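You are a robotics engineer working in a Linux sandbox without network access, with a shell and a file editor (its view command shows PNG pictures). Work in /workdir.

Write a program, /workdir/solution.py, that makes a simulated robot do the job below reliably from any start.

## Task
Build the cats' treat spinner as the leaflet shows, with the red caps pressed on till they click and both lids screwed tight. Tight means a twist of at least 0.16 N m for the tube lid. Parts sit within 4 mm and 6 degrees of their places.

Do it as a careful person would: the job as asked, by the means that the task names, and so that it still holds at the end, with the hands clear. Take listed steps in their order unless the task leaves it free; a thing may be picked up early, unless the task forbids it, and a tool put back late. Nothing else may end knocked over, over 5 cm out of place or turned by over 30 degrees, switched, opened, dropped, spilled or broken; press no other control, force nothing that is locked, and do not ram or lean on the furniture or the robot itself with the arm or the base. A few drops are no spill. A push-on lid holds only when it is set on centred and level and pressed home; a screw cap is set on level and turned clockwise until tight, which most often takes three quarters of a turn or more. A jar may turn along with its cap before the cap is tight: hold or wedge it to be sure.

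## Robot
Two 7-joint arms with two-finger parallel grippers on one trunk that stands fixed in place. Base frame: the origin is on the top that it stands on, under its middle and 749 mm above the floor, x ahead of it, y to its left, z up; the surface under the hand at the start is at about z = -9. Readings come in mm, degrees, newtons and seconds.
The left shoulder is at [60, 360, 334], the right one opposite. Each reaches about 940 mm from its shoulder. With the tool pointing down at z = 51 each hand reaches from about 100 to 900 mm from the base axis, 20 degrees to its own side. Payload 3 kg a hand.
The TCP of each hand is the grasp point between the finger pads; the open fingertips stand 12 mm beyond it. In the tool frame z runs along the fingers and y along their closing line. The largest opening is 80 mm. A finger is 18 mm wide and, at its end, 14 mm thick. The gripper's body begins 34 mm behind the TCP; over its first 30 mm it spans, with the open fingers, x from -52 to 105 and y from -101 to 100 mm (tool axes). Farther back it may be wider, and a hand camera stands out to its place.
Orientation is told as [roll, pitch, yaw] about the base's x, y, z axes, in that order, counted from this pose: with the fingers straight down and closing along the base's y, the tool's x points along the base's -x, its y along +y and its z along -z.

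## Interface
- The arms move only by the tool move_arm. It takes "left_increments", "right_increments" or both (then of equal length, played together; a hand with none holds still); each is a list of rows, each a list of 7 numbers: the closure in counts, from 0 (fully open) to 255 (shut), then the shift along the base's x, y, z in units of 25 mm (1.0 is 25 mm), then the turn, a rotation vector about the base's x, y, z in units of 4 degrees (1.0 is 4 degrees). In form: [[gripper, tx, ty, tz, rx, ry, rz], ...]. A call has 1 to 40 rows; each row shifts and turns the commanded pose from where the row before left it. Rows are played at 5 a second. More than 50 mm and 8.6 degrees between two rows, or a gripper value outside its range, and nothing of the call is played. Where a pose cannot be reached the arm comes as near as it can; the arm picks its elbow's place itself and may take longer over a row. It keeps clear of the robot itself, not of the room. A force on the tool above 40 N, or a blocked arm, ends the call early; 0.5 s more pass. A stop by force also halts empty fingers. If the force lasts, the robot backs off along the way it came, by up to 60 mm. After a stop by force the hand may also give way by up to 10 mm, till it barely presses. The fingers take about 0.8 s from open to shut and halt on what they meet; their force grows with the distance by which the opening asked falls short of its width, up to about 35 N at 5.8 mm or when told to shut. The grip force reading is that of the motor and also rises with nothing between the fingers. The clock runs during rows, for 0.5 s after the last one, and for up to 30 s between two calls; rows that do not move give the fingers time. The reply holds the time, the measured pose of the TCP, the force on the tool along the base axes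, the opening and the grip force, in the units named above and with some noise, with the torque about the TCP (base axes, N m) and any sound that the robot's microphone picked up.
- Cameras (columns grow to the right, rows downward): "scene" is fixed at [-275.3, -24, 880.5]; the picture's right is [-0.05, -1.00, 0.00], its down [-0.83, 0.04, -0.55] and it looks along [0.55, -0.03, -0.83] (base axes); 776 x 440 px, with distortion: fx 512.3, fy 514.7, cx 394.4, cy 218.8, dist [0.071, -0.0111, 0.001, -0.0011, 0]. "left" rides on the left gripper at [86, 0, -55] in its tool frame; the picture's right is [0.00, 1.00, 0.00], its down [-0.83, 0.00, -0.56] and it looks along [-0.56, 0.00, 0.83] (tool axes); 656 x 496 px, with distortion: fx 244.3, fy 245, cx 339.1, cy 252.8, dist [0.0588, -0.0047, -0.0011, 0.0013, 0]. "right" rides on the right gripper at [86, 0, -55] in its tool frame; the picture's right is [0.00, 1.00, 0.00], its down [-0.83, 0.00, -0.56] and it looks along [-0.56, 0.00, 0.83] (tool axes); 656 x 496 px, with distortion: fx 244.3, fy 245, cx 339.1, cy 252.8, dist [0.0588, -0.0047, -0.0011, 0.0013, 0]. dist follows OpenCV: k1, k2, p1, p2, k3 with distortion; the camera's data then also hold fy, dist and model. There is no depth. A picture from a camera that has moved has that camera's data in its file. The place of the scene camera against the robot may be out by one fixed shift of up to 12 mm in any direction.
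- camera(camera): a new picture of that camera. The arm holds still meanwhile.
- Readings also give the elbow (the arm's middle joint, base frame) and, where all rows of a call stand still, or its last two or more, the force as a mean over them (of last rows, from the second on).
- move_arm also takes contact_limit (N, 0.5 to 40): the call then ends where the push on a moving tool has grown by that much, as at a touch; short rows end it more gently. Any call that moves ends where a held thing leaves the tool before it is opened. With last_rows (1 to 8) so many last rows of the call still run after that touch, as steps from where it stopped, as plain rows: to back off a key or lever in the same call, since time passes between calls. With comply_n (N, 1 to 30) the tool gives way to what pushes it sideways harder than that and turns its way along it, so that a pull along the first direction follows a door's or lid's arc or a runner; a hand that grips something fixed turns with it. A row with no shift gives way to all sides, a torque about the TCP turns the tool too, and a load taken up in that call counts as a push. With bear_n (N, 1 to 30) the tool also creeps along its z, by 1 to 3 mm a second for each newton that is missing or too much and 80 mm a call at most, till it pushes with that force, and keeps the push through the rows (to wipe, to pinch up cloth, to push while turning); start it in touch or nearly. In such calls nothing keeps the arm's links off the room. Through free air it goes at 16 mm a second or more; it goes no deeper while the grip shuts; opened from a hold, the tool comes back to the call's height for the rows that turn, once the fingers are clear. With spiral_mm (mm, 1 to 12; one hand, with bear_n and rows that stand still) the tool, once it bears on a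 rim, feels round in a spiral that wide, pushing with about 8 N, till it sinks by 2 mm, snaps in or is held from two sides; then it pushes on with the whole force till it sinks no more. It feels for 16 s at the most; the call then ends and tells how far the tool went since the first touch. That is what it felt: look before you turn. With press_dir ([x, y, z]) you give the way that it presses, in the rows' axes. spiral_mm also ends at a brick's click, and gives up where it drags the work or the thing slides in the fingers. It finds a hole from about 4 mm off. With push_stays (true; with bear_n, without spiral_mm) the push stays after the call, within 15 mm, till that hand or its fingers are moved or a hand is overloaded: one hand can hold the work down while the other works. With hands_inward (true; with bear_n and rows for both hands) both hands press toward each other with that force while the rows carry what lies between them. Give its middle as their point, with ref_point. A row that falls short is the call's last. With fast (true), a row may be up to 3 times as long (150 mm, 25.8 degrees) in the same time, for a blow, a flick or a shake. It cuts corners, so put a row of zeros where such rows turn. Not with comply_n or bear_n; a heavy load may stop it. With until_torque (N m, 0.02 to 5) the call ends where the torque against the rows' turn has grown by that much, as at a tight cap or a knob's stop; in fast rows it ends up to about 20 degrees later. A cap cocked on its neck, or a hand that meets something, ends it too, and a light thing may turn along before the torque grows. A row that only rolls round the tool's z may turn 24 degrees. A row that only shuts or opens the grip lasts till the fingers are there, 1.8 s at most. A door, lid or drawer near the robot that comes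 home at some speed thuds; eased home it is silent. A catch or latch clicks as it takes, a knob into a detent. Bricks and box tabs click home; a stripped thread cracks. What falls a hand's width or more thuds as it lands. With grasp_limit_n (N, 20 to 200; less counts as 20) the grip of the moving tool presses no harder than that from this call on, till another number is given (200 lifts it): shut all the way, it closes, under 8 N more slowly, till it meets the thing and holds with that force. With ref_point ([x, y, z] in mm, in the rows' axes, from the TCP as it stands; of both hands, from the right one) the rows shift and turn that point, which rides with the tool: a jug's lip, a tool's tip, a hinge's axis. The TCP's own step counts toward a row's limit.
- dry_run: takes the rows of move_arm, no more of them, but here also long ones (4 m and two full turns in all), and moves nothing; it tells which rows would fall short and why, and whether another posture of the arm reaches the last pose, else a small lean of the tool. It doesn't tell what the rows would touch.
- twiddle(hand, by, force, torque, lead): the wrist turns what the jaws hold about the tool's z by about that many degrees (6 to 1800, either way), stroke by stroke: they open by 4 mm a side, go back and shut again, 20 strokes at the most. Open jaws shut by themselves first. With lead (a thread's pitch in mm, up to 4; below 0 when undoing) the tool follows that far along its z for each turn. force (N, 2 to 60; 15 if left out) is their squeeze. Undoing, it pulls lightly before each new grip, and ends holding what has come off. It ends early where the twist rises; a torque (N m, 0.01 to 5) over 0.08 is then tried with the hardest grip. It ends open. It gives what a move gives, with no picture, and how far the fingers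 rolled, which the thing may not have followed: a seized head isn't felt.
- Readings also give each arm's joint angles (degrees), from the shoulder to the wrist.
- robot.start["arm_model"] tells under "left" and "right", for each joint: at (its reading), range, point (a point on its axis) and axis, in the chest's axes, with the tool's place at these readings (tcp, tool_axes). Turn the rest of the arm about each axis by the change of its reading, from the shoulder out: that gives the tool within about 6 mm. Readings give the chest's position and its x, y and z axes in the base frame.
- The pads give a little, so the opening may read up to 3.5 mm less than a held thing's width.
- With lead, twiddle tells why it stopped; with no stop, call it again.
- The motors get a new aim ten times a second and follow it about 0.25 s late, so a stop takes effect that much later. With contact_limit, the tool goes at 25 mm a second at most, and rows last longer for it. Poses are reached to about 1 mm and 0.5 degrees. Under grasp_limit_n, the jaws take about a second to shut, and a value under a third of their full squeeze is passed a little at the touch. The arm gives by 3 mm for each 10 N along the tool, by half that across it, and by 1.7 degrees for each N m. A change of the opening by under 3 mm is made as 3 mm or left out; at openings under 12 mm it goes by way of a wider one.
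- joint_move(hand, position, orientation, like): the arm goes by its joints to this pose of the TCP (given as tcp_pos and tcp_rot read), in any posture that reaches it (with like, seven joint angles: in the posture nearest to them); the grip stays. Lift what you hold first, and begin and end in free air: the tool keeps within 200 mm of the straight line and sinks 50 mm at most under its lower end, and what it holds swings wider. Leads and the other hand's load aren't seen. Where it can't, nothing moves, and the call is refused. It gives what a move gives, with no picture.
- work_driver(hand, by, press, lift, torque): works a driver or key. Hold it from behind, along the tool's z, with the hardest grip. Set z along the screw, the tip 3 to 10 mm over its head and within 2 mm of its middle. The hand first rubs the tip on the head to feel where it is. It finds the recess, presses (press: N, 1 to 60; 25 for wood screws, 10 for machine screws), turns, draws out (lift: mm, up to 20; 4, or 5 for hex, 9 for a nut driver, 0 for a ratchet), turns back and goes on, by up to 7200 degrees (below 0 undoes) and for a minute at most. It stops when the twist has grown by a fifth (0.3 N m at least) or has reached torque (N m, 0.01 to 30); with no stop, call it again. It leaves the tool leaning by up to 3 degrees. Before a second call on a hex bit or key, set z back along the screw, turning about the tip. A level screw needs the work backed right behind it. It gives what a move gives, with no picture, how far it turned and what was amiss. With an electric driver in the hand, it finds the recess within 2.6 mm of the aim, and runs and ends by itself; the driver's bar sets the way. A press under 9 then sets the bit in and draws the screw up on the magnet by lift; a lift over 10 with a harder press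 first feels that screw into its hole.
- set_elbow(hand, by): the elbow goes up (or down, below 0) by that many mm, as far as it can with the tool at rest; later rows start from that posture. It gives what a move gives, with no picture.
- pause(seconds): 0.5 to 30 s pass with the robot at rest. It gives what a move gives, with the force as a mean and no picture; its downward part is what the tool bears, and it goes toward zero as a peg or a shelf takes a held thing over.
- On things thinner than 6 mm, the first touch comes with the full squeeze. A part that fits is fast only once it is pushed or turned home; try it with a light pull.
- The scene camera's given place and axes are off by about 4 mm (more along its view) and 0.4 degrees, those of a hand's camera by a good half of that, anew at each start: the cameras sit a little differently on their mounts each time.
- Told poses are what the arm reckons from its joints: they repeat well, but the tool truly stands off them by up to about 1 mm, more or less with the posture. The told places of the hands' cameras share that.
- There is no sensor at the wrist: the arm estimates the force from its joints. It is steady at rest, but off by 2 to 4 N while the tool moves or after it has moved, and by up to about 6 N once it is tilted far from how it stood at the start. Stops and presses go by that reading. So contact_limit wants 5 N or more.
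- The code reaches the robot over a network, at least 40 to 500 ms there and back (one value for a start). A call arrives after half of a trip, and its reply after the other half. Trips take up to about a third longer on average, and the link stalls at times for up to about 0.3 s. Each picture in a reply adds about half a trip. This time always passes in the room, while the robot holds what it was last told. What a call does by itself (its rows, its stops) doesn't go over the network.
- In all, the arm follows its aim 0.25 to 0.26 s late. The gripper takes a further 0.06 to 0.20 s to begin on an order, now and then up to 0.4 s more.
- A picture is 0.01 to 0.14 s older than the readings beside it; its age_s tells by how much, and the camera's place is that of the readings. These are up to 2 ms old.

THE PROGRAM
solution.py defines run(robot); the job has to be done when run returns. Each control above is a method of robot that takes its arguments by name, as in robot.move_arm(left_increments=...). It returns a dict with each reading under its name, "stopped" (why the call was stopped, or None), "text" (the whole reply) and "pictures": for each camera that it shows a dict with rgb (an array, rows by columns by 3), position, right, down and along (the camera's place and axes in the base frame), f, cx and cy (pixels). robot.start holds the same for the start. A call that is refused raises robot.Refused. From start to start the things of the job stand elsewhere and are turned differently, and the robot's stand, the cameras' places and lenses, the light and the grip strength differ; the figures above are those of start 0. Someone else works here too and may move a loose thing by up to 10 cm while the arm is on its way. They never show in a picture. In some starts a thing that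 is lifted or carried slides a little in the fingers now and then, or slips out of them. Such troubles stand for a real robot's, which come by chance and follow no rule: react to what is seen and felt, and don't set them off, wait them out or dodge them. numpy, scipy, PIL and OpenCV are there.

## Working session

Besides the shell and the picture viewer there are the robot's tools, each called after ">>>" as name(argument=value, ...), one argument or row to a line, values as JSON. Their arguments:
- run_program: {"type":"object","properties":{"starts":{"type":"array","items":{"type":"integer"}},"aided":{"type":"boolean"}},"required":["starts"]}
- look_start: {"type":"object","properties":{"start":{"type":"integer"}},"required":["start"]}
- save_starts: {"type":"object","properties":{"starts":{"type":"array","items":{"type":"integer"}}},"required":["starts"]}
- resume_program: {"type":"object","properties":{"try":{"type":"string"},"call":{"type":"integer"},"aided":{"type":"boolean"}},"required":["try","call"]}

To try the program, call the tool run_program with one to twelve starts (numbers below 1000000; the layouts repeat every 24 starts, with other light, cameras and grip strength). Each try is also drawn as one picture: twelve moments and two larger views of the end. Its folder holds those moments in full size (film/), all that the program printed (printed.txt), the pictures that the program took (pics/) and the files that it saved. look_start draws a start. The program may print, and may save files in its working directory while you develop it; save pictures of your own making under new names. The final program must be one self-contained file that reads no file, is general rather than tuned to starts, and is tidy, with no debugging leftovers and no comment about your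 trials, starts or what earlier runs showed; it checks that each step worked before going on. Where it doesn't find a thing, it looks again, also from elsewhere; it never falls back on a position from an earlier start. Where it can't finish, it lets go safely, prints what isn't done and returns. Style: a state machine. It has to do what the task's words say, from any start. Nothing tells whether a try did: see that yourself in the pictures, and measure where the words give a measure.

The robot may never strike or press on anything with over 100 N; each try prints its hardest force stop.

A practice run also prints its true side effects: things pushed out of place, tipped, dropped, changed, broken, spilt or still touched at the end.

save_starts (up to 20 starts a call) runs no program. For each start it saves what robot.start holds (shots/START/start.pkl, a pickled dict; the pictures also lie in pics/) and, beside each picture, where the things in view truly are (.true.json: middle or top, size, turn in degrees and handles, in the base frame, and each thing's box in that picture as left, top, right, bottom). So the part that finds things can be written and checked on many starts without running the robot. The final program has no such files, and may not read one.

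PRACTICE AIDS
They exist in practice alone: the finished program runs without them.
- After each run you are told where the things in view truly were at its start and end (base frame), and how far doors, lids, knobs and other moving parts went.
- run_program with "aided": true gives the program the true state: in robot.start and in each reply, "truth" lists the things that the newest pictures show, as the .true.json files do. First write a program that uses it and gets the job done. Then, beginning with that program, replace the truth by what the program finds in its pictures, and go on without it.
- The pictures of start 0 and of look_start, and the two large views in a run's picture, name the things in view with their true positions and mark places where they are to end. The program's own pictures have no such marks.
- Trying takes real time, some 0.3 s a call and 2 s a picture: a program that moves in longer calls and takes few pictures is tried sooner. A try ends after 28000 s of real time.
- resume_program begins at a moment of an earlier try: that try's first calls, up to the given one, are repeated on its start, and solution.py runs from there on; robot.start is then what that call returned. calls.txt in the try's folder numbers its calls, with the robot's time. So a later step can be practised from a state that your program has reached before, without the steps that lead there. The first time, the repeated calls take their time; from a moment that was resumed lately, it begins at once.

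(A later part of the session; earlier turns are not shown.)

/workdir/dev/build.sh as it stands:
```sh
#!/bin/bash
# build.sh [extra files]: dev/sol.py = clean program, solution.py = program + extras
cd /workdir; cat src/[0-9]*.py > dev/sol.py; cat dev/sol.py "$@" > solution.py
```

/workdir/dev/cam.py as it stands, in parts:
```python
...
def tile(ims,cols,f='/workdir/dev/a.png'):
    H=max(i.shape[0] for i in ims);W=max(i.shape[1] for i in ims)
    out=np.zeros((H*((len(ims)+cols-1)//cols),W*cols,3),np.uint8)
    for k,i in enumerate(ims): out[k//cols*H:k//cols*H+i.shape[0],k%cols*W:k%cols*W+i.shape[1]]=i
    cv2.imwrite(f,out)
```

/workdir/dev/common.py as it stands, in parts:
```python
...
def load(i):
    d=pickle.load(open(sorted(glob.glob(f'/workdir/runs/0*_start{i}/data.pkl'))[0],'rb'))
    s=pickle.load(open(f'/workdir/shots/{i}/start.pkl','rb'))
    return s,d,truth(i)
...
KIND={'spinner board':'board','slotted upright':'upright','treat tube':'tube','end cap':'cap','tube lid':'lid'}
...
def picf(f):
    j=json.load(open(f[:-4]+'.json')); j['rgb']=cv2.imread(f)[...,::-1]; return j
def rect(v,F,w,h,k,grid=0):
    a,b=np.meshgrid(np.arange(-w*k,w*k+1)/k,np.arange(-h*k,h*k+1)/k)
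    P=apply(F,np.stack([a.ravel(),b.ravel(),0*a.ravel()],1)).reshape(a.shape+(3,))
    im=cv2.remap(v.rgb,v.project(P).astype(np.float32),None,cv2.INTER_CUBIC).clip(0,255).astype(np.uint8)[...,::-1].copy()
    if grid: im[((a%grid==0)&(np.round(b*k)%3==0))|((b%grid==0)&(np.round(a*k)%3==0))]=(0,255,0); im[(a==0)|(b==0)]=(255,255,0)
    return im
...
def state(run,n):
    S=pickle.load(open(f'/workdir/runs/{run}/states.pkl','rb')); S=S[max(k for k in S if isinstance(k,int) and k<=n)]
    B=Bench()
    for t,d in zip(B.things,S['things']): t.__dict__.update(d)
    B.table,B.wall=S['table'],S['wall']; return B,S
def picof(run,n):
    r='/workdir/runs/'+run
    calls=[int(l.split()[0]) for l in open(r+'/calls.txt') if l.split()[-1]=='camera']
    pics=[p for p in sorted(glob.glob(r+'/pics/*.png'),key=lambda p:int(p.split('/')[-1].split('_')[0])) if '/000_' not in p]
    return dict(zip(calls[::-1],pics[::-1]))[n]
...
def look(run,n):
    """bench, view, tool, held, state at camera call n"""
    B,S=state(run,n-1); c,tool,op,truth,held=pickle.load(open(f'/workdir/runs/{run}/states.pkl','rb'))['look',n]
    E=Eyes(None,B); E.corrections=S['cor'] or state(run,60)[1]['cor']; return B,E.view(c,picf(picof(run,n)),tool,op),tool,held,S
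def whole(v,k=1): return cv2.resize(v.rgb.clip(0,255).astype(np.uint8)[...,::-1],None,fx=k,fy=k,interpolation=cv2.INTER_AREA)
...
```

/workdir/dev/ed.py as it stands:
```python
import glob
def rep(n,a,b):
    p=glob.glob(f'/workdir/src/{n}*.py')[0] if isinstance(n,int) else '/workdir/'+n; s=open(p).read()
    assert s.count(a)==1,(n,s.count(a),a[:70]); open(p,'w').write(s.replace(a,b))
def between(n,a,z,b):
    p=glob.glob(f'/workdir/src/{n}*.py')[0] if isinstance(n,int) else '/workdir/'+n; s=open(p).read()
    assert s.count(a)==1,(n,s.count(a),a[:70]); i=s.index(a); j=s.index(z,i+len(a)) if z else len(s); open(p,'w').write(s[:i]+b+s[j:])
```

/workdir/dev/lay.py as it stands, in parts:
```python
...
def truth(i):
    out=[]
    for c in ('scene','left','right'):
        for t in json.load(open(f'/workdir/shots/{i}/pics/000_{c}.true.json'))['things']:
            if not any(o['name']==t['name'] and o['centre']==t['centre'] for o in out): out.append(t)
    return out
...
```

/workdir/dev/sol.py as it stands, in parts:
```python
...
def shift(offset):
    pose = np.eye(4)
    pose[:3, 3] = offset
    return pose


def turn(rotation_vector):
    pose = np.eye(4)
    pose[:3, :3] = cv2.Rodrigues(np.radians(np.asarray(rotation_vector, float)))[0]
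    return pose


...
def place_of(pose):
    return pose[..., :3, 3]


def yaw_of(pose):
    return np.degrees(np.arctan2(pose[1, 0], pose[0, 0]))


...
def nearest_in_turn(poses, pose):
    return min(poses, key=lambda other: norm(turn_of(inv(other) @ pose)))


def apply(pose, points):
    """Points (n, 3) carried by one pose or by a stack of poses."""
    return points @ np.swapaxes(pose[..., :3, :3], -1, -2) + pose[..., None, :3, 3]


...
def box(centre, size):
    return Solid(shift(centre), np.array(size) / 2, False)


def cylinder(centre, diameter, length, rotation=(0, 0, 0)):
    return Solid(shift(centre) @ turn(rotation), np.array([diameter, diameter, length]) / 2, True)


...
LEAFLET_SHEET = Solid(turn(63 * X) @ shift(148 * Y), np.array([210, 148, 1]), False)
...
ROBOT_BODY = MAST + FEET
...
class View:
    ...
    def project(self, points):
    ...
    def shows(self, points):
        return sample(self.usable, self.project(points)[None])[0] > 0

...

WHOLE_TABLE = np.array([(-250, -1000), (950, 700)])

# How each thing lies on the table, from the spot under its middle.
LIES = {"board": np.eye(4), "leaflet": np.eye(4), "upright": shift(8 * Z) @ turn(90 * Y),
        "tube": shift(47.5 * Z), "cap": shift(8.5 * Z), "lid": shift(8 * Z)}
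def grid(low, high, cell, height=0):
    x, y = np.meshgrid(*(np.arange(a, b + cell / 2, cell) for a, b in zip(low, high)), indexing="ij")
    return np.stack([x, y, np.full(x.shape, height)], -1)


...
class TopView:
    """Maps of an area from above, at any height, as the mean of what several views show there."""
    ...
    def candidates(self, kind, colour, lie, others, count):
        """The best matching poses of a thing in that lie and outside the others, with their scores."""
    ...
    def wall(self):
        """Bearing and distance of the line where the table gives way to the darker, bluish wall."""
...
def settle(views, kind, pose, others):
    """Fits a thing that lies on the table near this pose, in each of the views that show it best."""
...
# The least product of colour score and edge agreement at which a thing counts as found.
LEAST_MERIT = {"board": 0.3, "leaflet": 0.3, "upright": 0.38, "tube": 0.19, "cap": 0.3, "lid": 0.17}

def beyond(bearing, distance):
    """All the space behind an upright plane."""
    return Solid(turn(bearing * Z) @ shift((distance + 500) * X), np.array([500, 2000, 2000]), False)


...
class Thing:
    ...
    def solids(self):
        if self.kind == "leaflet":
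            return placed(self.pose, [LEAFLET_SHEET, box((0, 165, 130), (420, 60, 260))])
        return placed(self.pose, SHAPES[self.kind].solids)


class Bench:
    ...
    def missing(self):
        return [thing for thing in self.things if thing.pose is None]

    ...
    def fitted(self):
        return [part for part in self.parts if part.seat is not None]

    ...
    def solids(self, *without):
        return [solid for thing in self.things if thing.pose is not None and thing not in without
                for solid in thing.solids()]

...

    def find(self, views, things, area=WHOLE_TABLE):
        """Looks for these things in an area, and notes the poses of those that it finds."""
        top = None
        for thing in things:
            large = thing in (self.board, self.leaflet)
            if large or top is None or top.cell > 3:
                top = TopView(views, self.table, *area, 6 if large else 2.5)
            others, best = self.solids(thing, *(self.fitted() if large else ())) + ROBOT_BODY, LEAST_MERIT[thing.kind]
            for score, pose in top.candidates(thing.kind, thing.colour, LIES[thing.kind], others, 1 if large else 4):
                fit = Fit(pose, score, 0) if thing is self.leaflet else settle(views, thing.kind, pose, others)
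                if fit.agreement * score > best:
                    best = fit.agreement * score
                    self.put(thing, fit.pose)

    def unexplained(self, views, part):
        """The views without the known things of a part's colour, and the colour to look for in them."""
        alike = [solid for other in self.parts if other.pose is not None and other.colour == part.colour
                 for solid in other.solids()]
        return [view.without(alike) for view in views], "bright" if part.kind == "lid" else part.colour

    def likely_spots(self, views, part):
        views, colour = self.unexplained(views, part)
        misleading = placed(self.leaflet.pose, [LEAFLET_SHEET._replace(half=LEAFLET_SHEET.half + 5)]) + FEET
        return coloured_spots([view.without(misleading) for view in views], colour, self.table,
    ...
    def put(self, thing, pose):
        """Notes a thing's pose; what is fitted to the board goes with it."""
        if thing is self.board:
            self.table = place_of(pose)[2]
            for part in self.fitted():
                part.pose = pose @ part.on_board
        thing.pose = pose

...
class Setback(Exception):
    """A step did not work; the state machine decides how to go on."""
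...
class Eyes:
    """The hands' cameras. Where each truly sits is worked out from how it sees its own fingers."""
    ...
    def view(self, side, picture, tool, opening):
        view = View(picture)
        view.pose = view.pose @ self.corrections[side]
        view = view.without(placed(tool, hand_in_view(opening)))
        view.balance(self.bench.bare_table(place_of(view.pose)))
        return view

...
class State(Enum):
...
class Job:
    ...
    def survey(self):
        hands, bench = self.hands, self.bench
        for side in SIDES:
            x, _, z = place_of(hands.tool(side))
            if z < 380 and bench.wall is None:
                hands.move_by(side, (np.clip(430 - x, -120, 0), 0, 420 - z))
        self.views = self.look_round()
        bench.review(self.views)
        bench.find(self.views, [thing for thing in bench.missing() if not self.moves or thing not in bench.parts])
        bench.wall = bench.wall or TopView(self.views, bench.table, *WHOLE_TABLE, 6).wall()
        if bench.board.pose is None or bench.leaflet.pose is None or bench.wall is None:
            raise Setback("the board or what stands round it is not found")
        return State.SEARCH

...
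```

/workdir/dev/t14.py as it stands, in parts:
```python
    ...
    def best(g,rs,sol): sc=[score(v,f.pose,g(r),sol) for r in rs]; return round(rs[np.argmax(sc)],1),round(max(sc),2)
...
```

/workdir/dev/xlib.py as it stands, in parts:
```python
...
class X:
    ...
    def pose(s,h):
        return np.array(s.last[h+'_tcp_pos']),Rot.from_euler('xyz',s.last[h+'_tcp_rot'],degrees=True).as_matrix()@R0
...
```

```bash
cd /workdir/dev && cat > t56.py <<'E'
from common import *
ims=[]
for d in sorted(sum([glob.glob(f'/workdir/runs/{r}_start*') for r in ('033','034','036','037')],[])):
    run=d.split('/')[-1]; A=pickle.load(open(d+'/states.pkl','rb')); B,_=state(run,60)
    F=B.leaflet.pose@LEAFLET_SHEET.pose; best=(0,None)
    for n in [j[1] for j in A if isinstance(j,tuple) and j[0]=='look'][:7]:
        v=look(run,n)[1]; c=apply(F,np.array([(-210,-148,0),(210,-148,0),(210,148,0),(-210,148,0.)]))
        a=cv2.contourArea(v.project(c).astype(np.float32))*v.shows(c).mean()**3
        if a>best[0]: best=a,v
    ims.append(rect(best[1],F@turn(180*X),220,155,.75))
tile(ims,5)
E
python t56.py
```

```text
(no output)
```

View /workdir/dev/a.png

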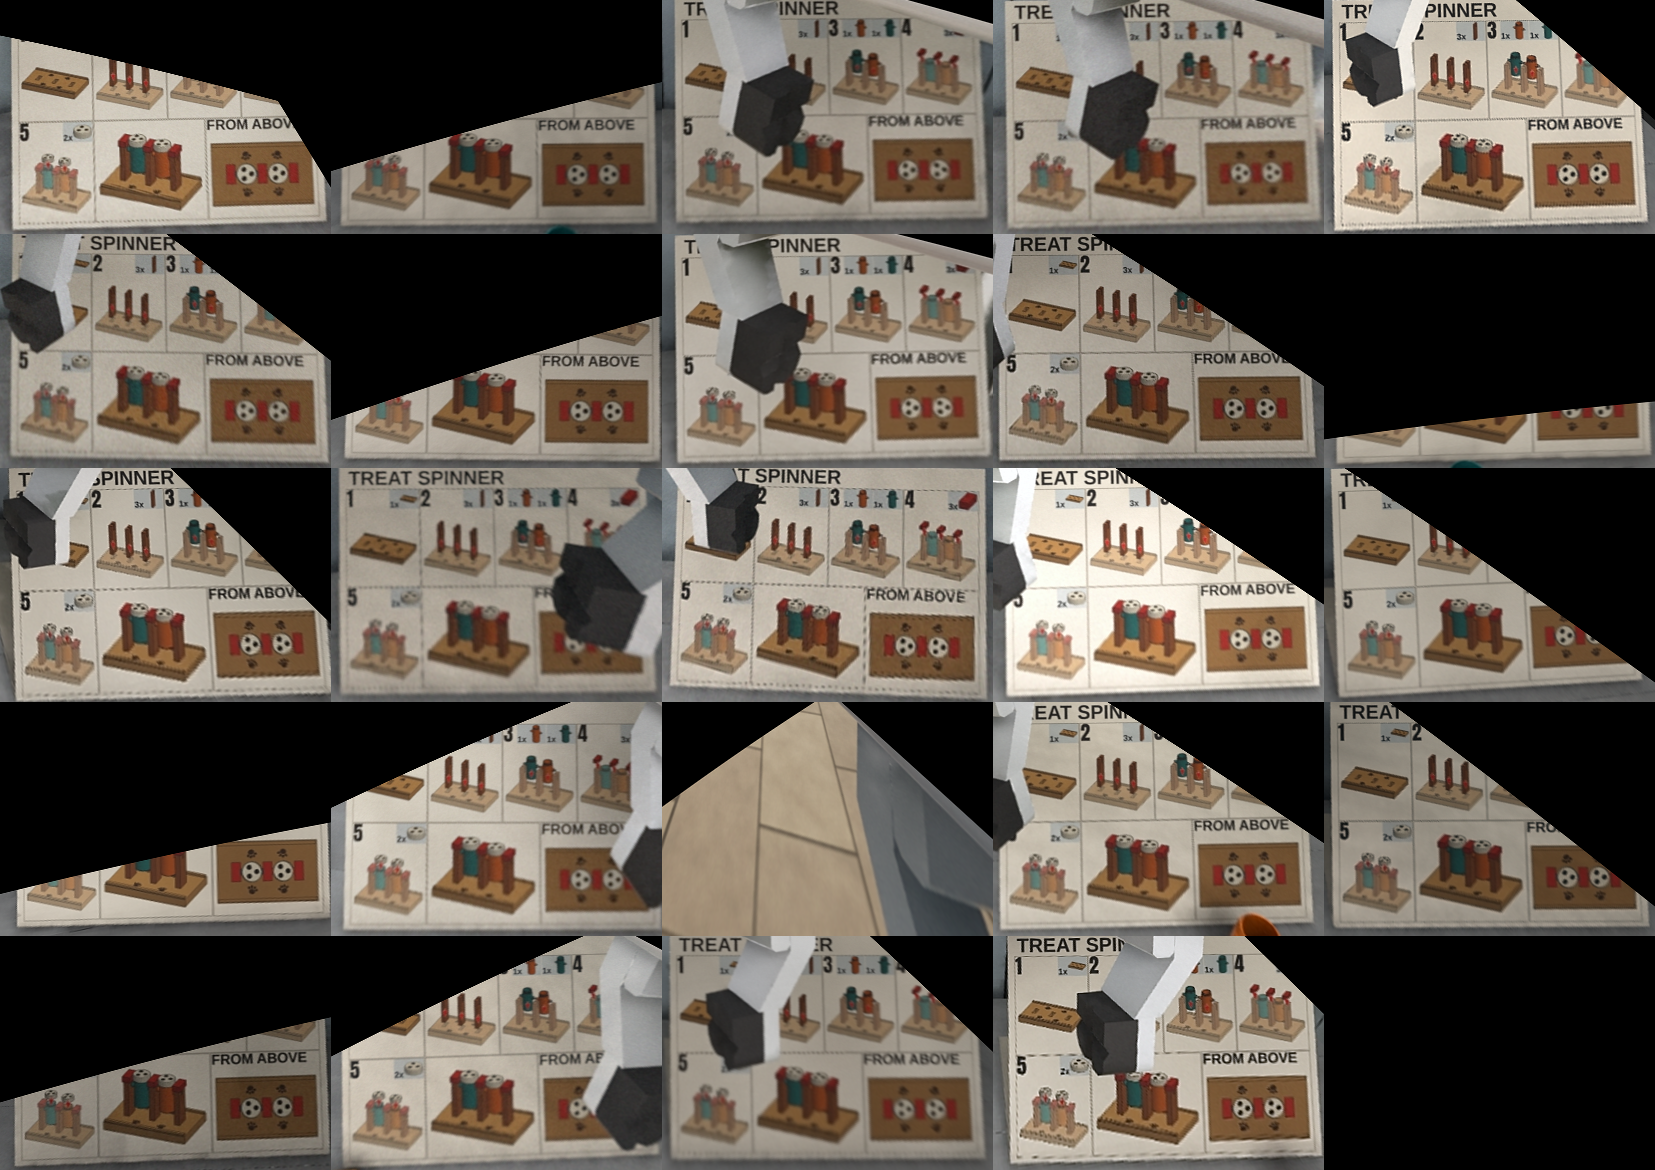

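```bash
cd /workdir/dev && cat > t57.py <<'E'
from common import *
for d in sorted(sum([glob.glob(f'/workdir/runs/{r}_start*') for r in ('033','034','036','037')],[])):
    run=d.split('/')[-1]; A=pickle.load(open(d+'/states.pkl','rb')); B,_=state(run,60); E,_=state(run,9999)
    T=[t for j in A if isinstance(j,tuple) and j[0]=='look' for t in A[j][3]]
    L=[t for t in T if t['name']=='leaflet'][0]; b=[t for t in T if t['name']=='spinner board'][-1]
    teal=[p for p in E.parts if p.colour=='teal'][0]
    print(run,place_of(B.leaflet.pose@LEAFLET_SHEET.pose)-L['centre'],round(yaw_of(B.leaflet.pose)-L['yaw']),B.wall,'board rel',b['yaw']-L['yaw'],'teal x %.0f'%((place_of(teal.pose)-b['centre'])@turn(b['yaw']*Z)[:3,0]))
E
python t57.py
```

```text
033_start100 [-28.67 -12.46  -0.29] -1 (41, np.int64(590)) board rel 11.0 teal x 39
033_start101 [-27.64 -15.51   0.46] -1 (34, np.int64(645)) board rel 74.0 teal x 40
033_start102 [-35.02 -13.39   0.02] -1 (30, np.int64(685)) board rel 180.0 teal x -39
033_start103 [-31.02 -13.39  -0.32] -2 (31, np.int64(665)) board rel -96.0 teal x 39
033_start104 [-27.62 -10.67  -0.26] -1 (33, np.int64(650)) board rel 187.0 teal x -38
033_start105 [-31.28  -3.03   0.05] 1 (13, np.int64(740)) board rel -76.0 teal x -40
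034_start106 [-29.02  -9.39   0.02] 1 (31, np.int64(655)) board rel 90.0 teal x 39
034_start107 [-30.67  -9.46   0.14] -2 (39, np.int64(635)) board rel -81.0 teal x -38
034_start108 [-30.81  -7.     0.04] -1 (8, np.int64(790)) board rel 107.0 teal x -40
034_start109 [-23.04 -19.07  -0.74] -2 (52, np.int64(580)) board rel 168.0 teal x -39
034_start110 [-22.53 -16.81  -0.1 ] -1 (35, np.int64(635)) board rel 166.0 teal x -40
034_start111 [-29.81   0.     0.46] 0 (2, np.int64(730)) board rel 268.0 teal x -40
034_start112 [-29.81   2.    -0.7 ] 2 (-3, np.int64(735)) board rel 5.0 teal x 38
034_start113 [-31.81   2.    -0.21] -2 (14, np.int64(790)) board rel 185.0 teal x -39
034_start114 [-35.97  -0.31  -0.41] -3 (10, np.int64(815)) board rel 47.0 teal x 39
036_start115 [-34.53 -11.81   0.13] -2 (52, np.int64(550)) board rel 74.0 teal x -38
037_start116 [-27.86  -2.02   0.28] 0 (11, np.int64(815)) board rel 56.0 teal x 39
037_start117 [-972.81  471.     -0.54] -16 (12, np.int64(810)) board rel 74.0 teal x -38
037_start118 [-29.81  -4.    -0.25] -1 (2, np.int64(830)) board rel 71.0 teal x 40
037_start119 [-30.28  -7.03  -1.4 ] 0 (12, np.int64(800)) board rel 194.0 teal x 38
037_start120 [-31.64  -9.51  -0.74] -2 (39, np.int64(600)) board rel 92.0 teal x 40
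037_start121 [-27.41  -3.48   0.22] -2 (14, np.int64(805)) board rel 3.0 teal x 39
037_start122 [-27.64 -19.51   1.76] 0 (32, np.int64(645)) board rel 1.0 teal x 39
037_start123 [-28.67 -12.33  -2.  ] -1 (44, np.int64(605)) board rel -4.0 teal x 38
```

View /workdir/runs/037_start117/film.png

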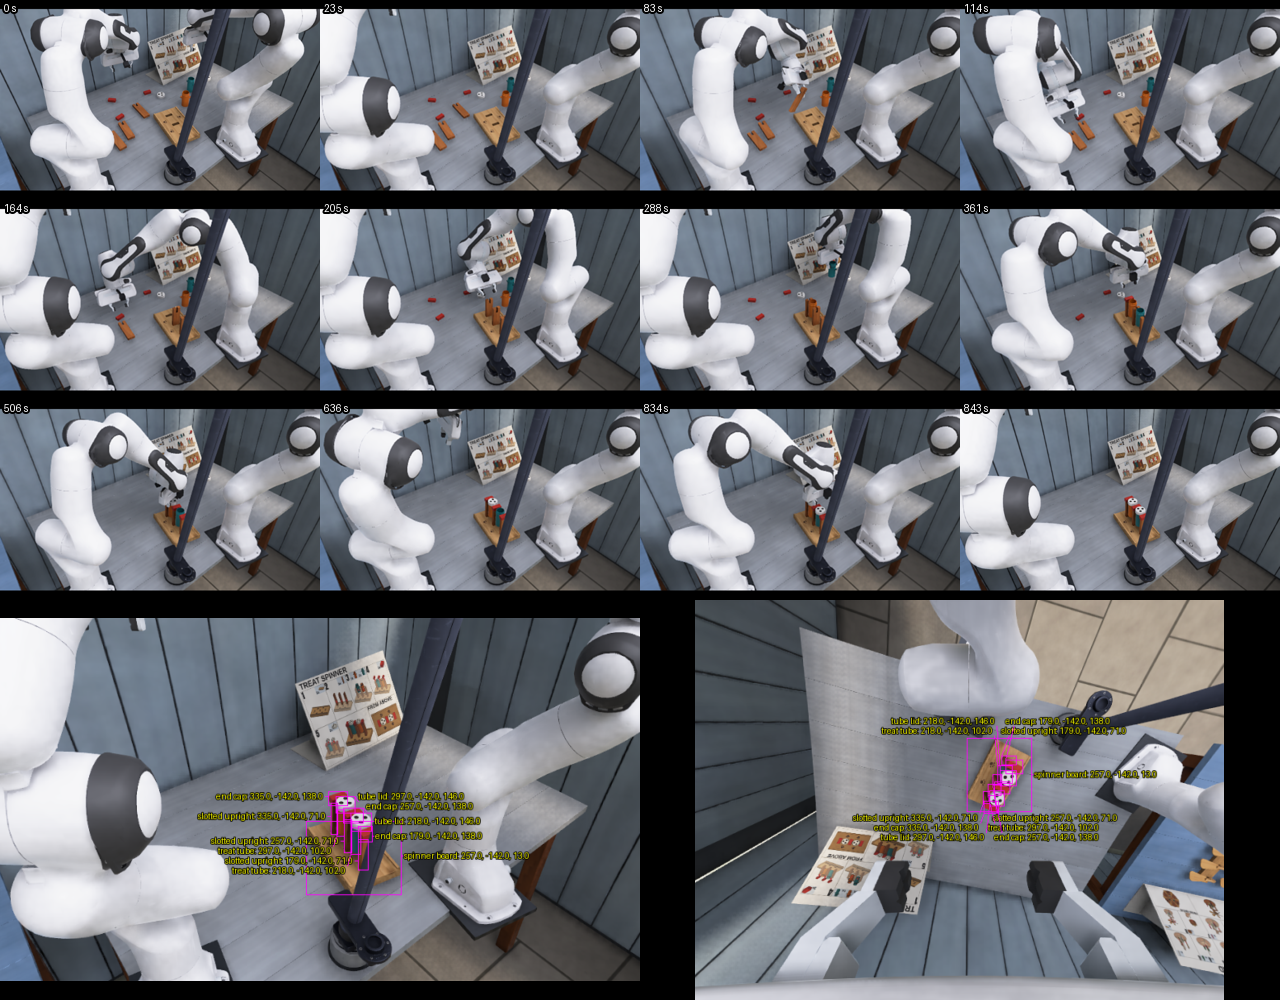

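```bash
cd /workdir/dev && cat > t58.py <<'E'
from common import *
ims=[]
for run in ('037_start117','037_start119','037_start121','034_start113'):
    A=pickle.load(open(f'/workdir/runs/{run}/states.pkl','rb')); B,_=state(run,35)
    T=[t for j in A if isinstance(j,tuple) and j[0]=='look' for t in A[j][3]]; b=[t for t in T if t['name']=='spinner board'][0]
    P=nearest_in_turn([B.board.pose,B.board.pose@turn(180*Z)],turn(b['yaw']*Z)); F=P@shift(27*Z); best=(0,None)
    for n in [j[1] for j in A if isinstance(j,tuple) and j[0]=='look'][:7]:
        v=look(run,n)[1]; c=apply(F,np.array([(-125,-75,0),(125,-75,0),(125,75,0),(-125,75,0.)]))
        a=cv2.contourArea(v.project(c).astype(np.float32))*v.shows(apply(F,grid((-125,-75),(125,75),10).reshape(-1,3))).mean()**30
        if a>best[0]: best=a,v
    ims.append(rect(best[1],F@turn(180*X),135,85,2))
    print(b)
A=pickle.load(open(f'/workdir/runs/034_start112/states.pkl','rb')); B,_=state('034_start112',35);F=B.leaflet.pose@LEAFLET_SHEET.pose@shift((60,-70,0)); best=(0,None)
for n in [j[1] for j in A if isinstance(j,tuple) and j[0]=='look']:
    v=look('034_start112',n)[1]; c=apply(F,np.array([(-135,-60,0),(135,-60,0),(135,60,0),(-135,60,0.)]))
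    a=cv2.contourArea(v.project(c).astype(np.float32))*v.shows(apply(F,grid((-135,-60),(135,60),10).reshape(-1,3))).mean()**30
    if a>best[0]: best=a,v
ims+= [rect(best[1],F@shift((x,0,0))@turn(180*X),90,56,3) for x in (-75,70)]
tile(ims,3)
E
python t58.py
```

```text
{'name': 'spinner board', 'centre': [257.0, -142.0, 13.0], 'size': [250.0, 150.0, 33.0], 'yaw': 0.0, 'tilt': 0, 'foot_top_z': [-3.0, 30.0]}
{'name': 'spinner board', 'centre': [446.0, -186.0, 7.0], 'size': [250.0, 150.0, 33.0], 'yaw': 116.0, 'tilt': 0, 'foot_top_z': [-9.0, 24.0]}
{'name': 'spinner board', 'centre': [461.0, -145.0, 12.0], 'size': [250.0, 150.0, 33.0], 'yaw': -69.0, 'tilt': 0, 'foot_top_z': [-5.0, 28.0]}
{'name': 'spinner board', 'centre': [410.0, -163.0, 10.0], 'size': [250.0, 150.0, 33.0], 'yaw': 98.0, 'tilt': 0, 'foot_top_z': [-6.0, 27.0]}
```

View /workdir/dev/a.png

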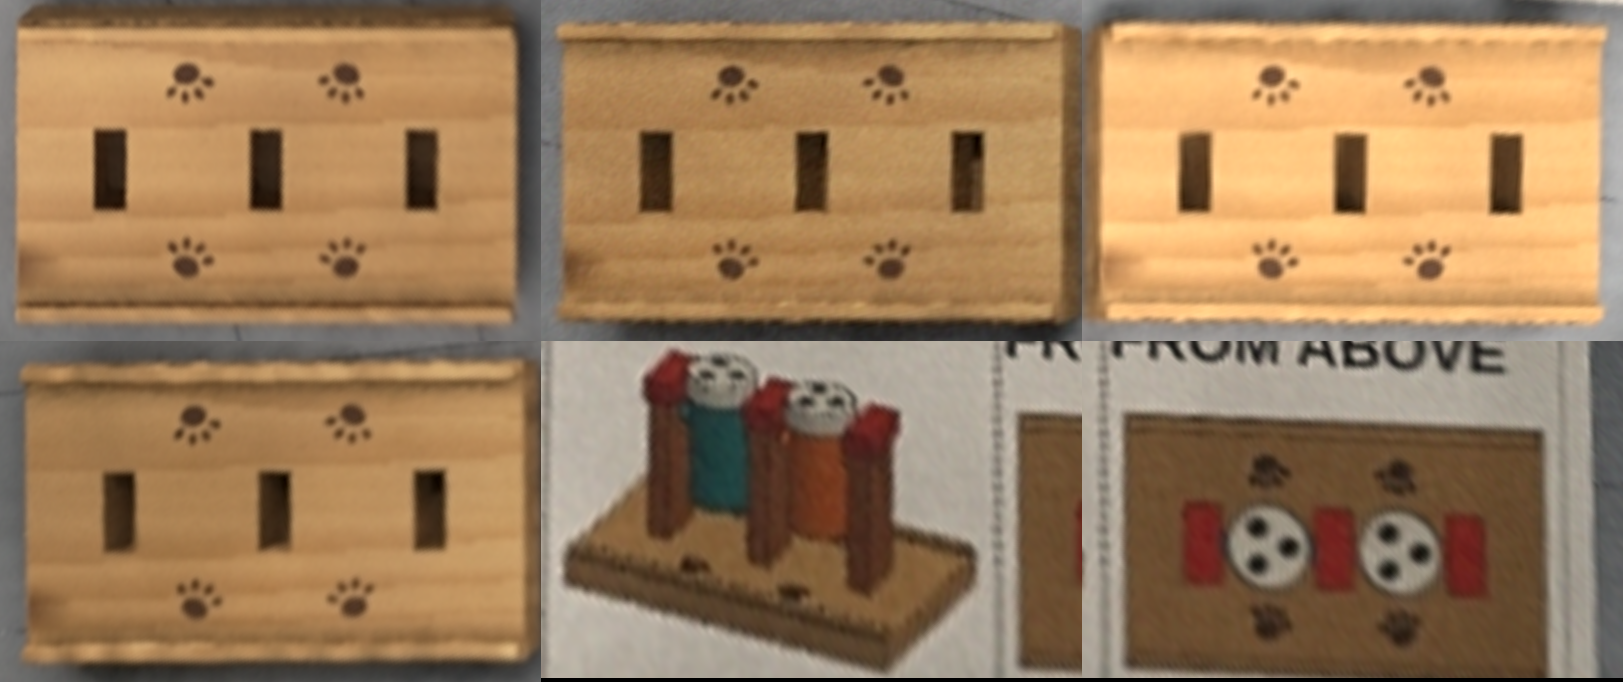

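```bash
cd /workdir/dev && cat > t59.py <<'E'
from common import *
ims=[]
for d in sorted(sum([glob.glob(f'/workdir/runs/{r}_start*') for r in ('033','034','036','037')],[])):
    run=d.split('/')[-1]; A=pickle.load(open(d+'/states.pkl','rb')); B,_=state(run,35)
    T=[t for j in A if isinstance(j,tuple) and j[0]=='look' for t in A[j][3]]
    L=[t for t in T if t['name']=='leaflet'][0]
    vs=[look(run,n)[1] for n in [j[1] for j in A if isinstance(j,tuple) and j[0]=='look'][:7]]
    top=TopView(vs,B.table,*WHOLE_TABLE,6)
    n=turn(B.wall[0]*Z)[:3,0]
    print(run,['%.2f err %d yaw %d wall %d rel %d'%(s,norm(place_of(p@LEAFLET_SHEET.pose)+30*p[:3,1]-L['centre']),yaw_of(p)-L['yaw'],B.wall[1]-place_of(p)@n,yaw_of(p)+90-B.wall[0]) for s,p in list(top.candidates('leaflet','warm',np.eye(4),B.board.solids()+ROBOT_BODY+[box((0,0,0),(700,3000,100))],1))+list(top.candidates('leaflet','warm',np.eye(4),B.board.solids()+ROBOT_BODY+[cylinder(L['centre'],500,500)],1))])
    if run=='037_start117': ims+=[whole(v,.6) for v in vs]+[cv2.resize(cv2.imread(d+'/pics/000_scene.png'),(394,298))]
tile(ims,4)
E
python t59.py
```

```text
033_start100 ['0.91 err 2 yaw -1 wall 246 rel -13', '0.46 err 831 yaw -81 wall 540 rel -93']
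033_start101 ['0.87 err 4 yaw -1 wall 247 rel 2', '0.72 err 773 yaw -5 wall 878 rel -2']
033_start102 ['0.79 err 9 yaw -1 wall 230 rel 1', '0.53 err 955 yaw -33 wall 909 rel -30']
033_start103 ['0.81 err 6 yaw -2 wall 215 rel 0', '0.57 err 865 yaw -6 wall 897 rel -3']
033_start104 ['0.90 err 1 yaw -1 wall 292 rel -9', '0.65 err 791 yaw 6 wall 876 rel -1']
033_start105 ['0.93 err 3 yaw 1 wall 237 rel -1', '0.61 err 914 yaw -11 wall 970 rel -13']
034_start106 ['0.92 err 7 yaw 0 wall 224 rel 0', '0.67 err 747 yaw 0 wall 877 rel 0']
034_start107 ['0.78 err 6 yaw -2 wall 268 rel -11', '0.60 err 832 yaw 1 wall 873 rel -7']
034_start108 ['0.91 err 7 yaw -1 wall 245 rel -8', '0.58 err 937 yaw -1 wall 1033 rel -8']
034_start109 ['0.74 err 4 yaw -2 wall 230 rel -4', '0.57 err 951 yaw -86 wall 532 rel -88']
034_start110 ['0.76 err 2 yaw -1 wall 282 rel 5', '0.67 err 832 yaw -9 wall 871 rel -3']
034_start111 ['0.92 err 0 yaw 0 wall 212 rel -2', '0.58 err 974 yaw 0 wall 978 rel -2']
034_start112 ['0.91 err 2 yaw 2 wall 206 rel 3', '0.61 err 870 yaw 2 wall 989 rel 3']
034_start113 ['0.91 err 2 yaw -2 wall 288 rel -14', '0.61 err 927 yaw -2 wall 1027 rel -14']
034_start114 ['0.81 err 6 yaw -3 wall 229 rel -6', '0.60 err 1063 yaw -7 wall 1048 rel -10']
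036_start115 ['0.82 err 13 yaw -2 wall 265 rel -12', '0.59 err 890 yaw -82 wall 485 rel -92']
037_start116 ['0.89 err 8 yaw 0 wall 300 rel 9', '0.61 err 938 yaw -20 wall 1046 rel -11']
037_start117 ['0.54 err 12 yaw 0 wall 234 rel 4', '0.62 err 1053 yaw -16 wall 1047 rel -12']
037_start118 ['0.87 err 4 yaw -1 wall 234 rel -2', '0.63 err 935 yaw -1 wall 1078 rel -2']
037_start119 ['0.75 err 1 yaw 0 wall 230 rel 0', '0.61 err 1050 yaw -12 wall 1025 rel -12']
037_start120 ['0.83 err 10 yaw -2 wall 237 rel -3', '0.54 err 833 yaw 2 wall 875 rel 1']
037_start121 ['0.81 err 5 yaw -2 wall 269 rel 2', '0.61 err 991 yaw -18 wall 1034 rel -14']
037_start122 ['0.88 err 4 yaw 0 wall 225 rel 4', '0.70 err 819 yaw -4 wall 873 rel 0']
037_start123 ['0.80 err 11 yaw -1 wall 290 rel 0', '0.59 err 886 yaw -93 wall 522 rel -92']
```

View /workdir/dev/a.png

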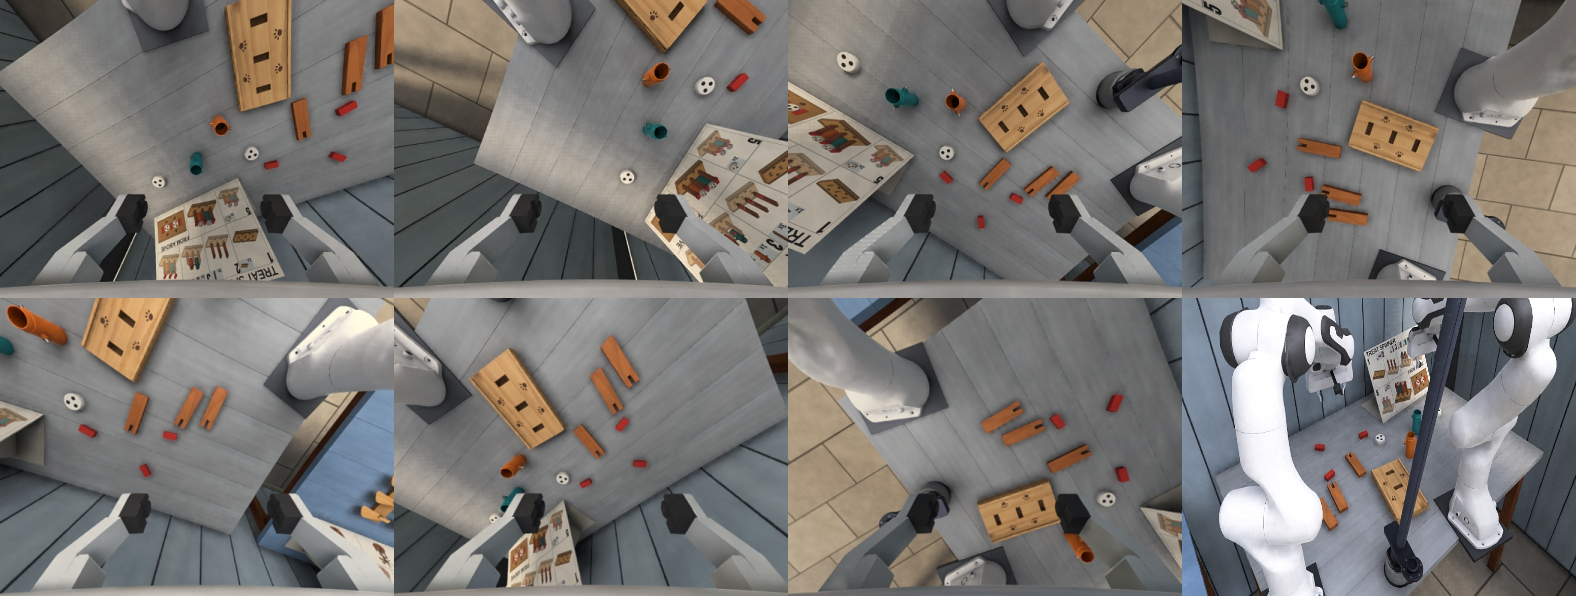

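```bash
cd /workdir/dev && cat > e.py <<'E'
from ed import *
between(55,'''    def find(self, views, things''','''    def unexplained''','''    def find(self, views, things, area=WHOLE_TABLE):
        """Looks for the board, or for parts in their proper lie, and notes the poses of those that it finds."""
        top = TopView(views, self.table, *area, 6 if self.board in things else 2.5)
        for thing in things:
            without, count = ([thing] + self.fitted(), 1) if thing is self.board else ([thing], 4)
            others, best = self.solids(*without) + ROBOT_BODY, LEAST_MERIT[thing.kind]
            for score, pose in top.candidates(thing.kind, thing.colour, LIES[thing.kind], others, count):
                fit = settle(views, thing.kind, pose, others)
                if fit.agreement * score > best:
                    best = fit.agreement * score
                    self.put(thing, fit.pose)

    def find_background(self, views):
        """Looks for the wall behind the table, and for the leaflet that stands before it."""
        top = TopView(views, self.table, *WHOLE_TABLE, 6)
        self.wall = top.wall()
        if self.wall is not None:
            bearing, distance = self.wall
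            elsewhere = [beyond(bearing, distance - 80), beyond(bearing + 180, 420 - distance)]
            for _, pose in top.candidates("leaflet", self.leaflet.colour, LIES["leaflet"], elsewhere, 1):
                self.leaflet.pose = pose

''')
rep(55,'"board": 0.3, "leaflet": 0.3, "upright"','"board": 0.3, "upright"')
between(80,'''        bench.find(self.views, [thing for''','''        return State.SEARCH''','''        if bench.board.pose is None:
            bench.find(self.views, [bench.board])
        if bench.board.pose is not None and bench.leaflet.pose is None:
            bench.find_background(self.views)
        if bench.board.pose is None or bench.leaflet.pose is None:
            raise Setback("the board or what stands round it is not found")
        if not self.moves:
            bench.find(self.views, bench.missing())
''')
E
python e.py; ./build.sh; cat > t60.py <<'E'
from common import *
# first survey of logged runs against the truth
for d in sorted(sum([glob.glob(f'/workdir/runs/{r}_start*') for r in sys.argv[1:]],[])):
    run=d.split('/')[-1]; A=pickle.load(open(d+'/states.pkl','rb')); B=Bench(); E=Eyes(None,B); E.corrections=state(run,60)[1]['cor']
    ns=[j[1] for j in A if isinstance(j,tuple) and j[0]=='look'][:7]; T=[t for n in ns for t in A['look',n][3]]
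    vs=[E.view(A['look',n][0],picf(picof(run,n)),*A['look',n][1:3]) for n in ns]
    import sol; M=[]; sc=[]
    def cands(s,*a):
        for x in _c(s,*a): sc.append(x[0]); yield x
    def st(v,k,p,o): f=_s(v,k,p,o); M.append((k,f.agreement*sc[-1],min(norm(place_of(f.pose)[:2]-t['centre'][:2]) for t in T if KIND.get(t['name'])==k)<8)); return f
    if 'st0' not in dir(): _c,_s,st0=TopView.candidates,sol.settle,1
    TopView.candidates,sol.settle=cands,st
    B.find(vs,[B.board]); B.find_background(vs); ls=sc[-1]; B.find(vs,B.missing())
    L=[t for t in T if t['name']=='leaflet'][0]; p=B.leaflet.pose
    print(run,B.wall,'leaflet %.2f err %d'%(ls,norm(place_of(p@LEAFLET_SHEET.pose)+30*p[:3,1]-L['centre'])),len(B.missing()),*['%s %.2f/%.2f'%(k,min(m for j,m,ok in M if j==k and ok),max([0]+[m for j,m,ok in M if j==k and not ok])) for k in LEAST_MERIT],flush=True)
E
export OMP_NUM_THREADS=1; (python t60.py 033 037 > o1.txt 2>&1 &  python t60.py 034 036 > o2.txt 2>&1; wait); cat o1.txt o2.txt | sed 's/np.int64//'
```

```text
Traceback (most recent call last):
  File "/workdir/dev/t60.py", line 14, in <module>
    L=[t for t in T if t['name']=='leaflet'][0]; p=B.leaflet.pose
      ~~~~~~~~~~~~~~~~~~~~~~~~~~~~~~~~~~~~~~^^^
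IndexError: list index out of range
Traceback (most recent call last):
  File "/workdir/dev/t60.py", line 14, in <module>
    L=[t for t in T if t['name']=='leaflet'][0]; p=B.leaflet.pose
      ~~~~~~~~~~~~~~~~~~~~~~~~~~~~~~~~~~~~~~^^^
IndexError: list index out of range
```

```bash
cd /workdir/dev && sed -i "s/L=\[t for t in T if t\['name'\]=='leaflet'\]\[0\]/L=[t for t in truth(int(run.split('start')[1])%24) if t['name']=='leaflet'][0]/; s/T=\[t for n in ns for t in A\['look',n\]\[3\]\]/T=truth(int(run.split('start')[1])%24)/" t60.py; export OMP_NUM_THREADS=1; (python t60.py 033 037 > o1.txt 2>&1 &  python t60.py 034 036 > o2.txt 2>&1; wait); cat o1.txt o2.txt | sed 's/np.int64//'
```

```text
033_start100 (41, (590)) leaflet 0.91 err 3 0 board 0.70/0.00 upright 0.56/0.22 tube 0.27/0.15 cap 0.58/0.16 lid 0.40/0.00
033_start101 (34, (645)) leaflet 0.87 err 7 0 board 0.69/0.00 upright 0.55/0.19 tube 0.32/0.12 cap 0.47/0.10 lid 0.30/0.00
033_start102 (30, (685)) leaflet 0.79 err 10 0 board 0.76/0.00 upright 0.45/0.30 tube 0.30/0.13 cap 0.66/0.18 lid 0.37/0.00
033_start103 (31, (665)) leaflet 0.81 err 8 0 board 0.66/0.00 upright 0.64/0.22 tube 0.28/0.20 cap 0.24/0.06 lid 0.44/0.06
033_start104 (33, (650)) leaflet 0.90 err 3 0 board 0.74/0.00 upright 0.68/0.24 tube 0.33/0.11 cap 0.59/0.14 lid 0.43/0.06
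033_start105 (13, (740)) leaflet 0.93 err 6 0 board 0.63/0.00 upright 0.54/0.18 tube 0.27/0.07 cap 0.49/0.10 lid 0.43/0.00
037_start116 (11, (815)) leaflet 0.89 err 8 0 board 0.64/0.00 upright 0.56/0.25 tube 0.31/0.15 cap 0.47/0.04 lid 0.35/0.00
037_start117 (12, (810)) leaflet 0.54 err 12 0 board 0.70/0.00 upright 0.59/0.20 tube 0.35/0.16 cap 0.50/0.12 lid 0.42/0.03
Traceback (most recent call last):
  File "/workdir/dev/t60.py", line 15, in <module>
    print(run,B.wall,'leaflet %.2f err %d'%(ls,norm(place_of(p@LEAFLET_SHEET.pose)+30*p[:3,1]-L['centre'])),len(B.missing()),*['%s %.2f/%.2f'%(k,min(m for j,m,ok in M if j==k and ok),max([0]+[m for j,m,ok in M if j==k and not ok])) for k in LEAST_MERIT],flush=True)
                                                                                                                                                 ~~~^^^^^^^^^^^^^^^^^^^^^^^^^^^^^^^^^^
ValueError: min() iterable argument is empty
034_start106 (31, (655)) leaflet 0.92 err 7 0 board 0.69/0.00 upright 0.66/0.24 tube 0.31/0.12 cap 0.63/0.09 lid 0.46/0.00
034_start107 (39, (635)) leaflet 0.78 err 7 0 board 0.64/0.00 upright 0.63/0.18 tube 0.25/0.15 cap 0.59/0.09 lid 0.46/0.00
034_start108 (8, (790)) leaflet 0.91 err 7 0 board 0.65/0.00 upright 0.62/0.20 tube 0.35/0.06 cap 0.52/0.23 lid 0.47/0.00
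Traceback (most recent call last):
  File "/workdir/dev/t60.py", line 15, in <module>
    print(run,B.wall,'leaflet %.2f err %d'%(ls,norm(place_of(p@LEAFLET_SHEET.pose)+30*p[:3,1]-L['centre'])),len(B.missing()),*['%s %.2f/%.2f'%(k,min(m for j,m,ok in M if j==k and ok),max([0]+[m for j,m,ok in M if j==k and not ok])) for k in LEAST_MERIT],flush=True)
                                                                                                                                                 ~~~^^^^^^^^^^^^^^^^^^^^^^^^^^^^^^^^^^
ValueError: min() iterable argument is empty
```

```bash
cd /workdir/dev && sed -i "s/==k)<8))/==k)<16))/; s/min(m for j,m,ok in M if j==k and ok)/min([9]+[m for j,m,ok in M if j==k and ok])/" t60.py; export OMP_NUM_THREADS=1; (python t60.py 037 > o1.txt 2>&1 &  python t60.py 034 036 > o2.txt 2>&1; wait); cat o1.txt o2.txt | sed 's/np.int64//' | cut -c1-170| grep -v "start10[678]\|start11[67]"
```

```text
037_start118 (2, (830)) leaflet 0.87 err 319 0 board 9.00/0.67 upright 9.00/0.74 tube 9.00/0.36 cap 9.00/0.68 lid 9.00/0.45
037_start119 (12, (800)) leaflet 0.75 err 1 0 board 0.69/0.00 upright 0.67/0.21 tube 0.32/0.19 cap 0.53/0.09 lid 0.40/0.04
037_start120 (39, (600)) leaflet 0.83 err 10 0 board 0.66/0.00 upright 0.56/0.20 tube 0.32/0.10 cap 0.57/0.12 lid 0.49/0.00
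037_start121 (14, (805)) leaflet 0.81 err 5 0 board 0.65/0.00 upright 0.53/0.22 tube 0.30/0.09 cap 0.49/0.06 lid 0.31/0.00
037_start122 (32, (645)) leaflet 0.88 err 3 0 board 0.72/0.00 upright 0.47/0.22 tube 0.28/0.19 cap 0.52/0.10 lid 0.34/0.06
037_start123 (44, (605)) leaflet 0.80 err 11 0 board 0.70/0.00 upright 0.52/0.29 tube 0.30/0.15 cap 0.07/0.06 lid 0.54/0.00
034_start109 (52, (580)) leaflet 0.74 err 363 0 board 9.00/0.64 upright 9.00/0.69 tube 9.00/0.36 cap 9.00/0.71 lid 9.00/0.44
034_start110 (35, (635)) leaflet 0.76 err 7 0 board 0.72/0.00 upright 0.66/0.28 tube 0.31/0.14 cap 0.24/0.12 lid 0.36/0.00
034_start111 (2, (730)) leaflet 0.92 err 1 0 board 0.67/0.00 upright 0.59/0.19 tube 0.29/0.10 cap 0.23/0.06 lid 0.30/0.00
034_start112 (-3, (735)) leaflet 0.91 err 2 0 board 0.59/0.00 upright 0.58/0.18 tube 0.32/0.09 cap 0.11/0.09 lid 0.44/0.00
034_start113 (14, (790)) leaflet 0.91 err 3 0 board 0.69/0.00 upright 0.49/0.73 tube 0.07/0.05 cap 0.39/0.07 lid 0.40/0.00
034_start114 (10, (815)) leaflet 0.81 err 7 0 board 0.70/0.00 upright 0.53/0.18 tube 0.35/0.13 cap 0.49/0.06 lid 0.38/0.00
036_start115 (52, (550)) leaflet 0.82 err 13 0 board 0.71/0.00 upright 0.61/0.25 tube 0.32/0.13 cap 0.06/0.09 lid 0.34/0.00
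```

```bash
cd /workdir/dev && cat > t61.py <<'E'
from common import *
for run in ('033_start103','037_start122','037_start119','037_start117','034_start107'):
    A=pickle.load(open(f'/workdir/runs/{run}/states.pkl','rb')); B,_=state(run,35)
    vs=[look(run,n)[1] for n in [j[1] for j in A if isinstance(j,tuple) and j[0]=='look'][:7]]
    top=TopView(vs,B.table,*WHOLE_TABLE,2.5)
    for p in B.parts[3:5]:
        o=B.solids(*B.parts[3:])+ROBOT_BODY
        print(run,p.colour,['%.2f*%.2f d%d'%(s,f.agreement,norm(place_of(f.pose)-place_of(p.pose))) for s,q in top.candidates('tube',p.colour,LIES['tube'],o,4) for f in [settle(vs,'tube',q,o)]])
E
python t61.py
```

```text
033_start103 teal ['0.53*0.54 d0', '0.30*0.24 d34']
033_start103 orange ['0.56*0.63 d0', '0.51*0.38 d943', '0.50*0.26 d955', '0.38*0.21 d462']
037_start122 teal ['0.55*0.52 d0', '0.25*0.11 d36']
037_start122 orange ['0.55*0.52 d0', '0.51*0.38 d1003', '0.50*0.28 d970', '0.39*0.31 d999']
037_start119 teal ['0.59*0.67 d0']
037_start119 orange ['0.54*0.59 d0', '0.47*0.40 d1090', '0.39*0.25 d1108', '0.37*0.31 d1063']
037_start117 teal ['0.58*0.63 d0', '0.26*0.30 d11']
037_start117 orange ['0.53*0.66 d0', '0.50*0.32 d837', '0.38*0.23 d859', '0.34*0.30 d813']
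034_start107 teal ['0.43*0.60 d0']
034_start107 orange ['0.59*0.63 d0', '0.55*0.23 d1047', '0.46*0.32 d1166', '0.34*0.25 d15']
```

```bash
cd /workdir/dev && cat > e.py <<'E'
from ed import *
rep(55,'''                fit = settle(views, thing.kind, pose, others)
                if fit.agreement * score > best:
                    best = fit.agreement * score
                    self.put(thing, fit.pose)
''','''                fit = settle(views, thing.kind, pose, others)
                merit = fit.agreement * score / max(1, norm(place_of(pose) - TABLE_MIDDLE) / 550) ** 2
                if merit > best:
                    best = merit
                    self.put(thing, fit.pose)
''')
rep(50,'''WHOLE_TABLE = np.array([(-250, -1000), (950, 700)])
''','''WHOLE_TABLE = np.array([(-250, -1000), (950, 700)])
TABLE_MIDDLE = np.array([400, -150, 0])
''')
E
python e.py; ./build.sh; python - <<'E'
from common import *
print(sorted(int(norm(np.array(t['centre'][:2])-(400,-150))) for i in range(24) for t in truth(i))[-8:])
E
cd ..; dev/build.sh dev/dbg.py dev/drop.py
```

```text
[505, 508, 514, 517, 525, 531, 558, 578]
```

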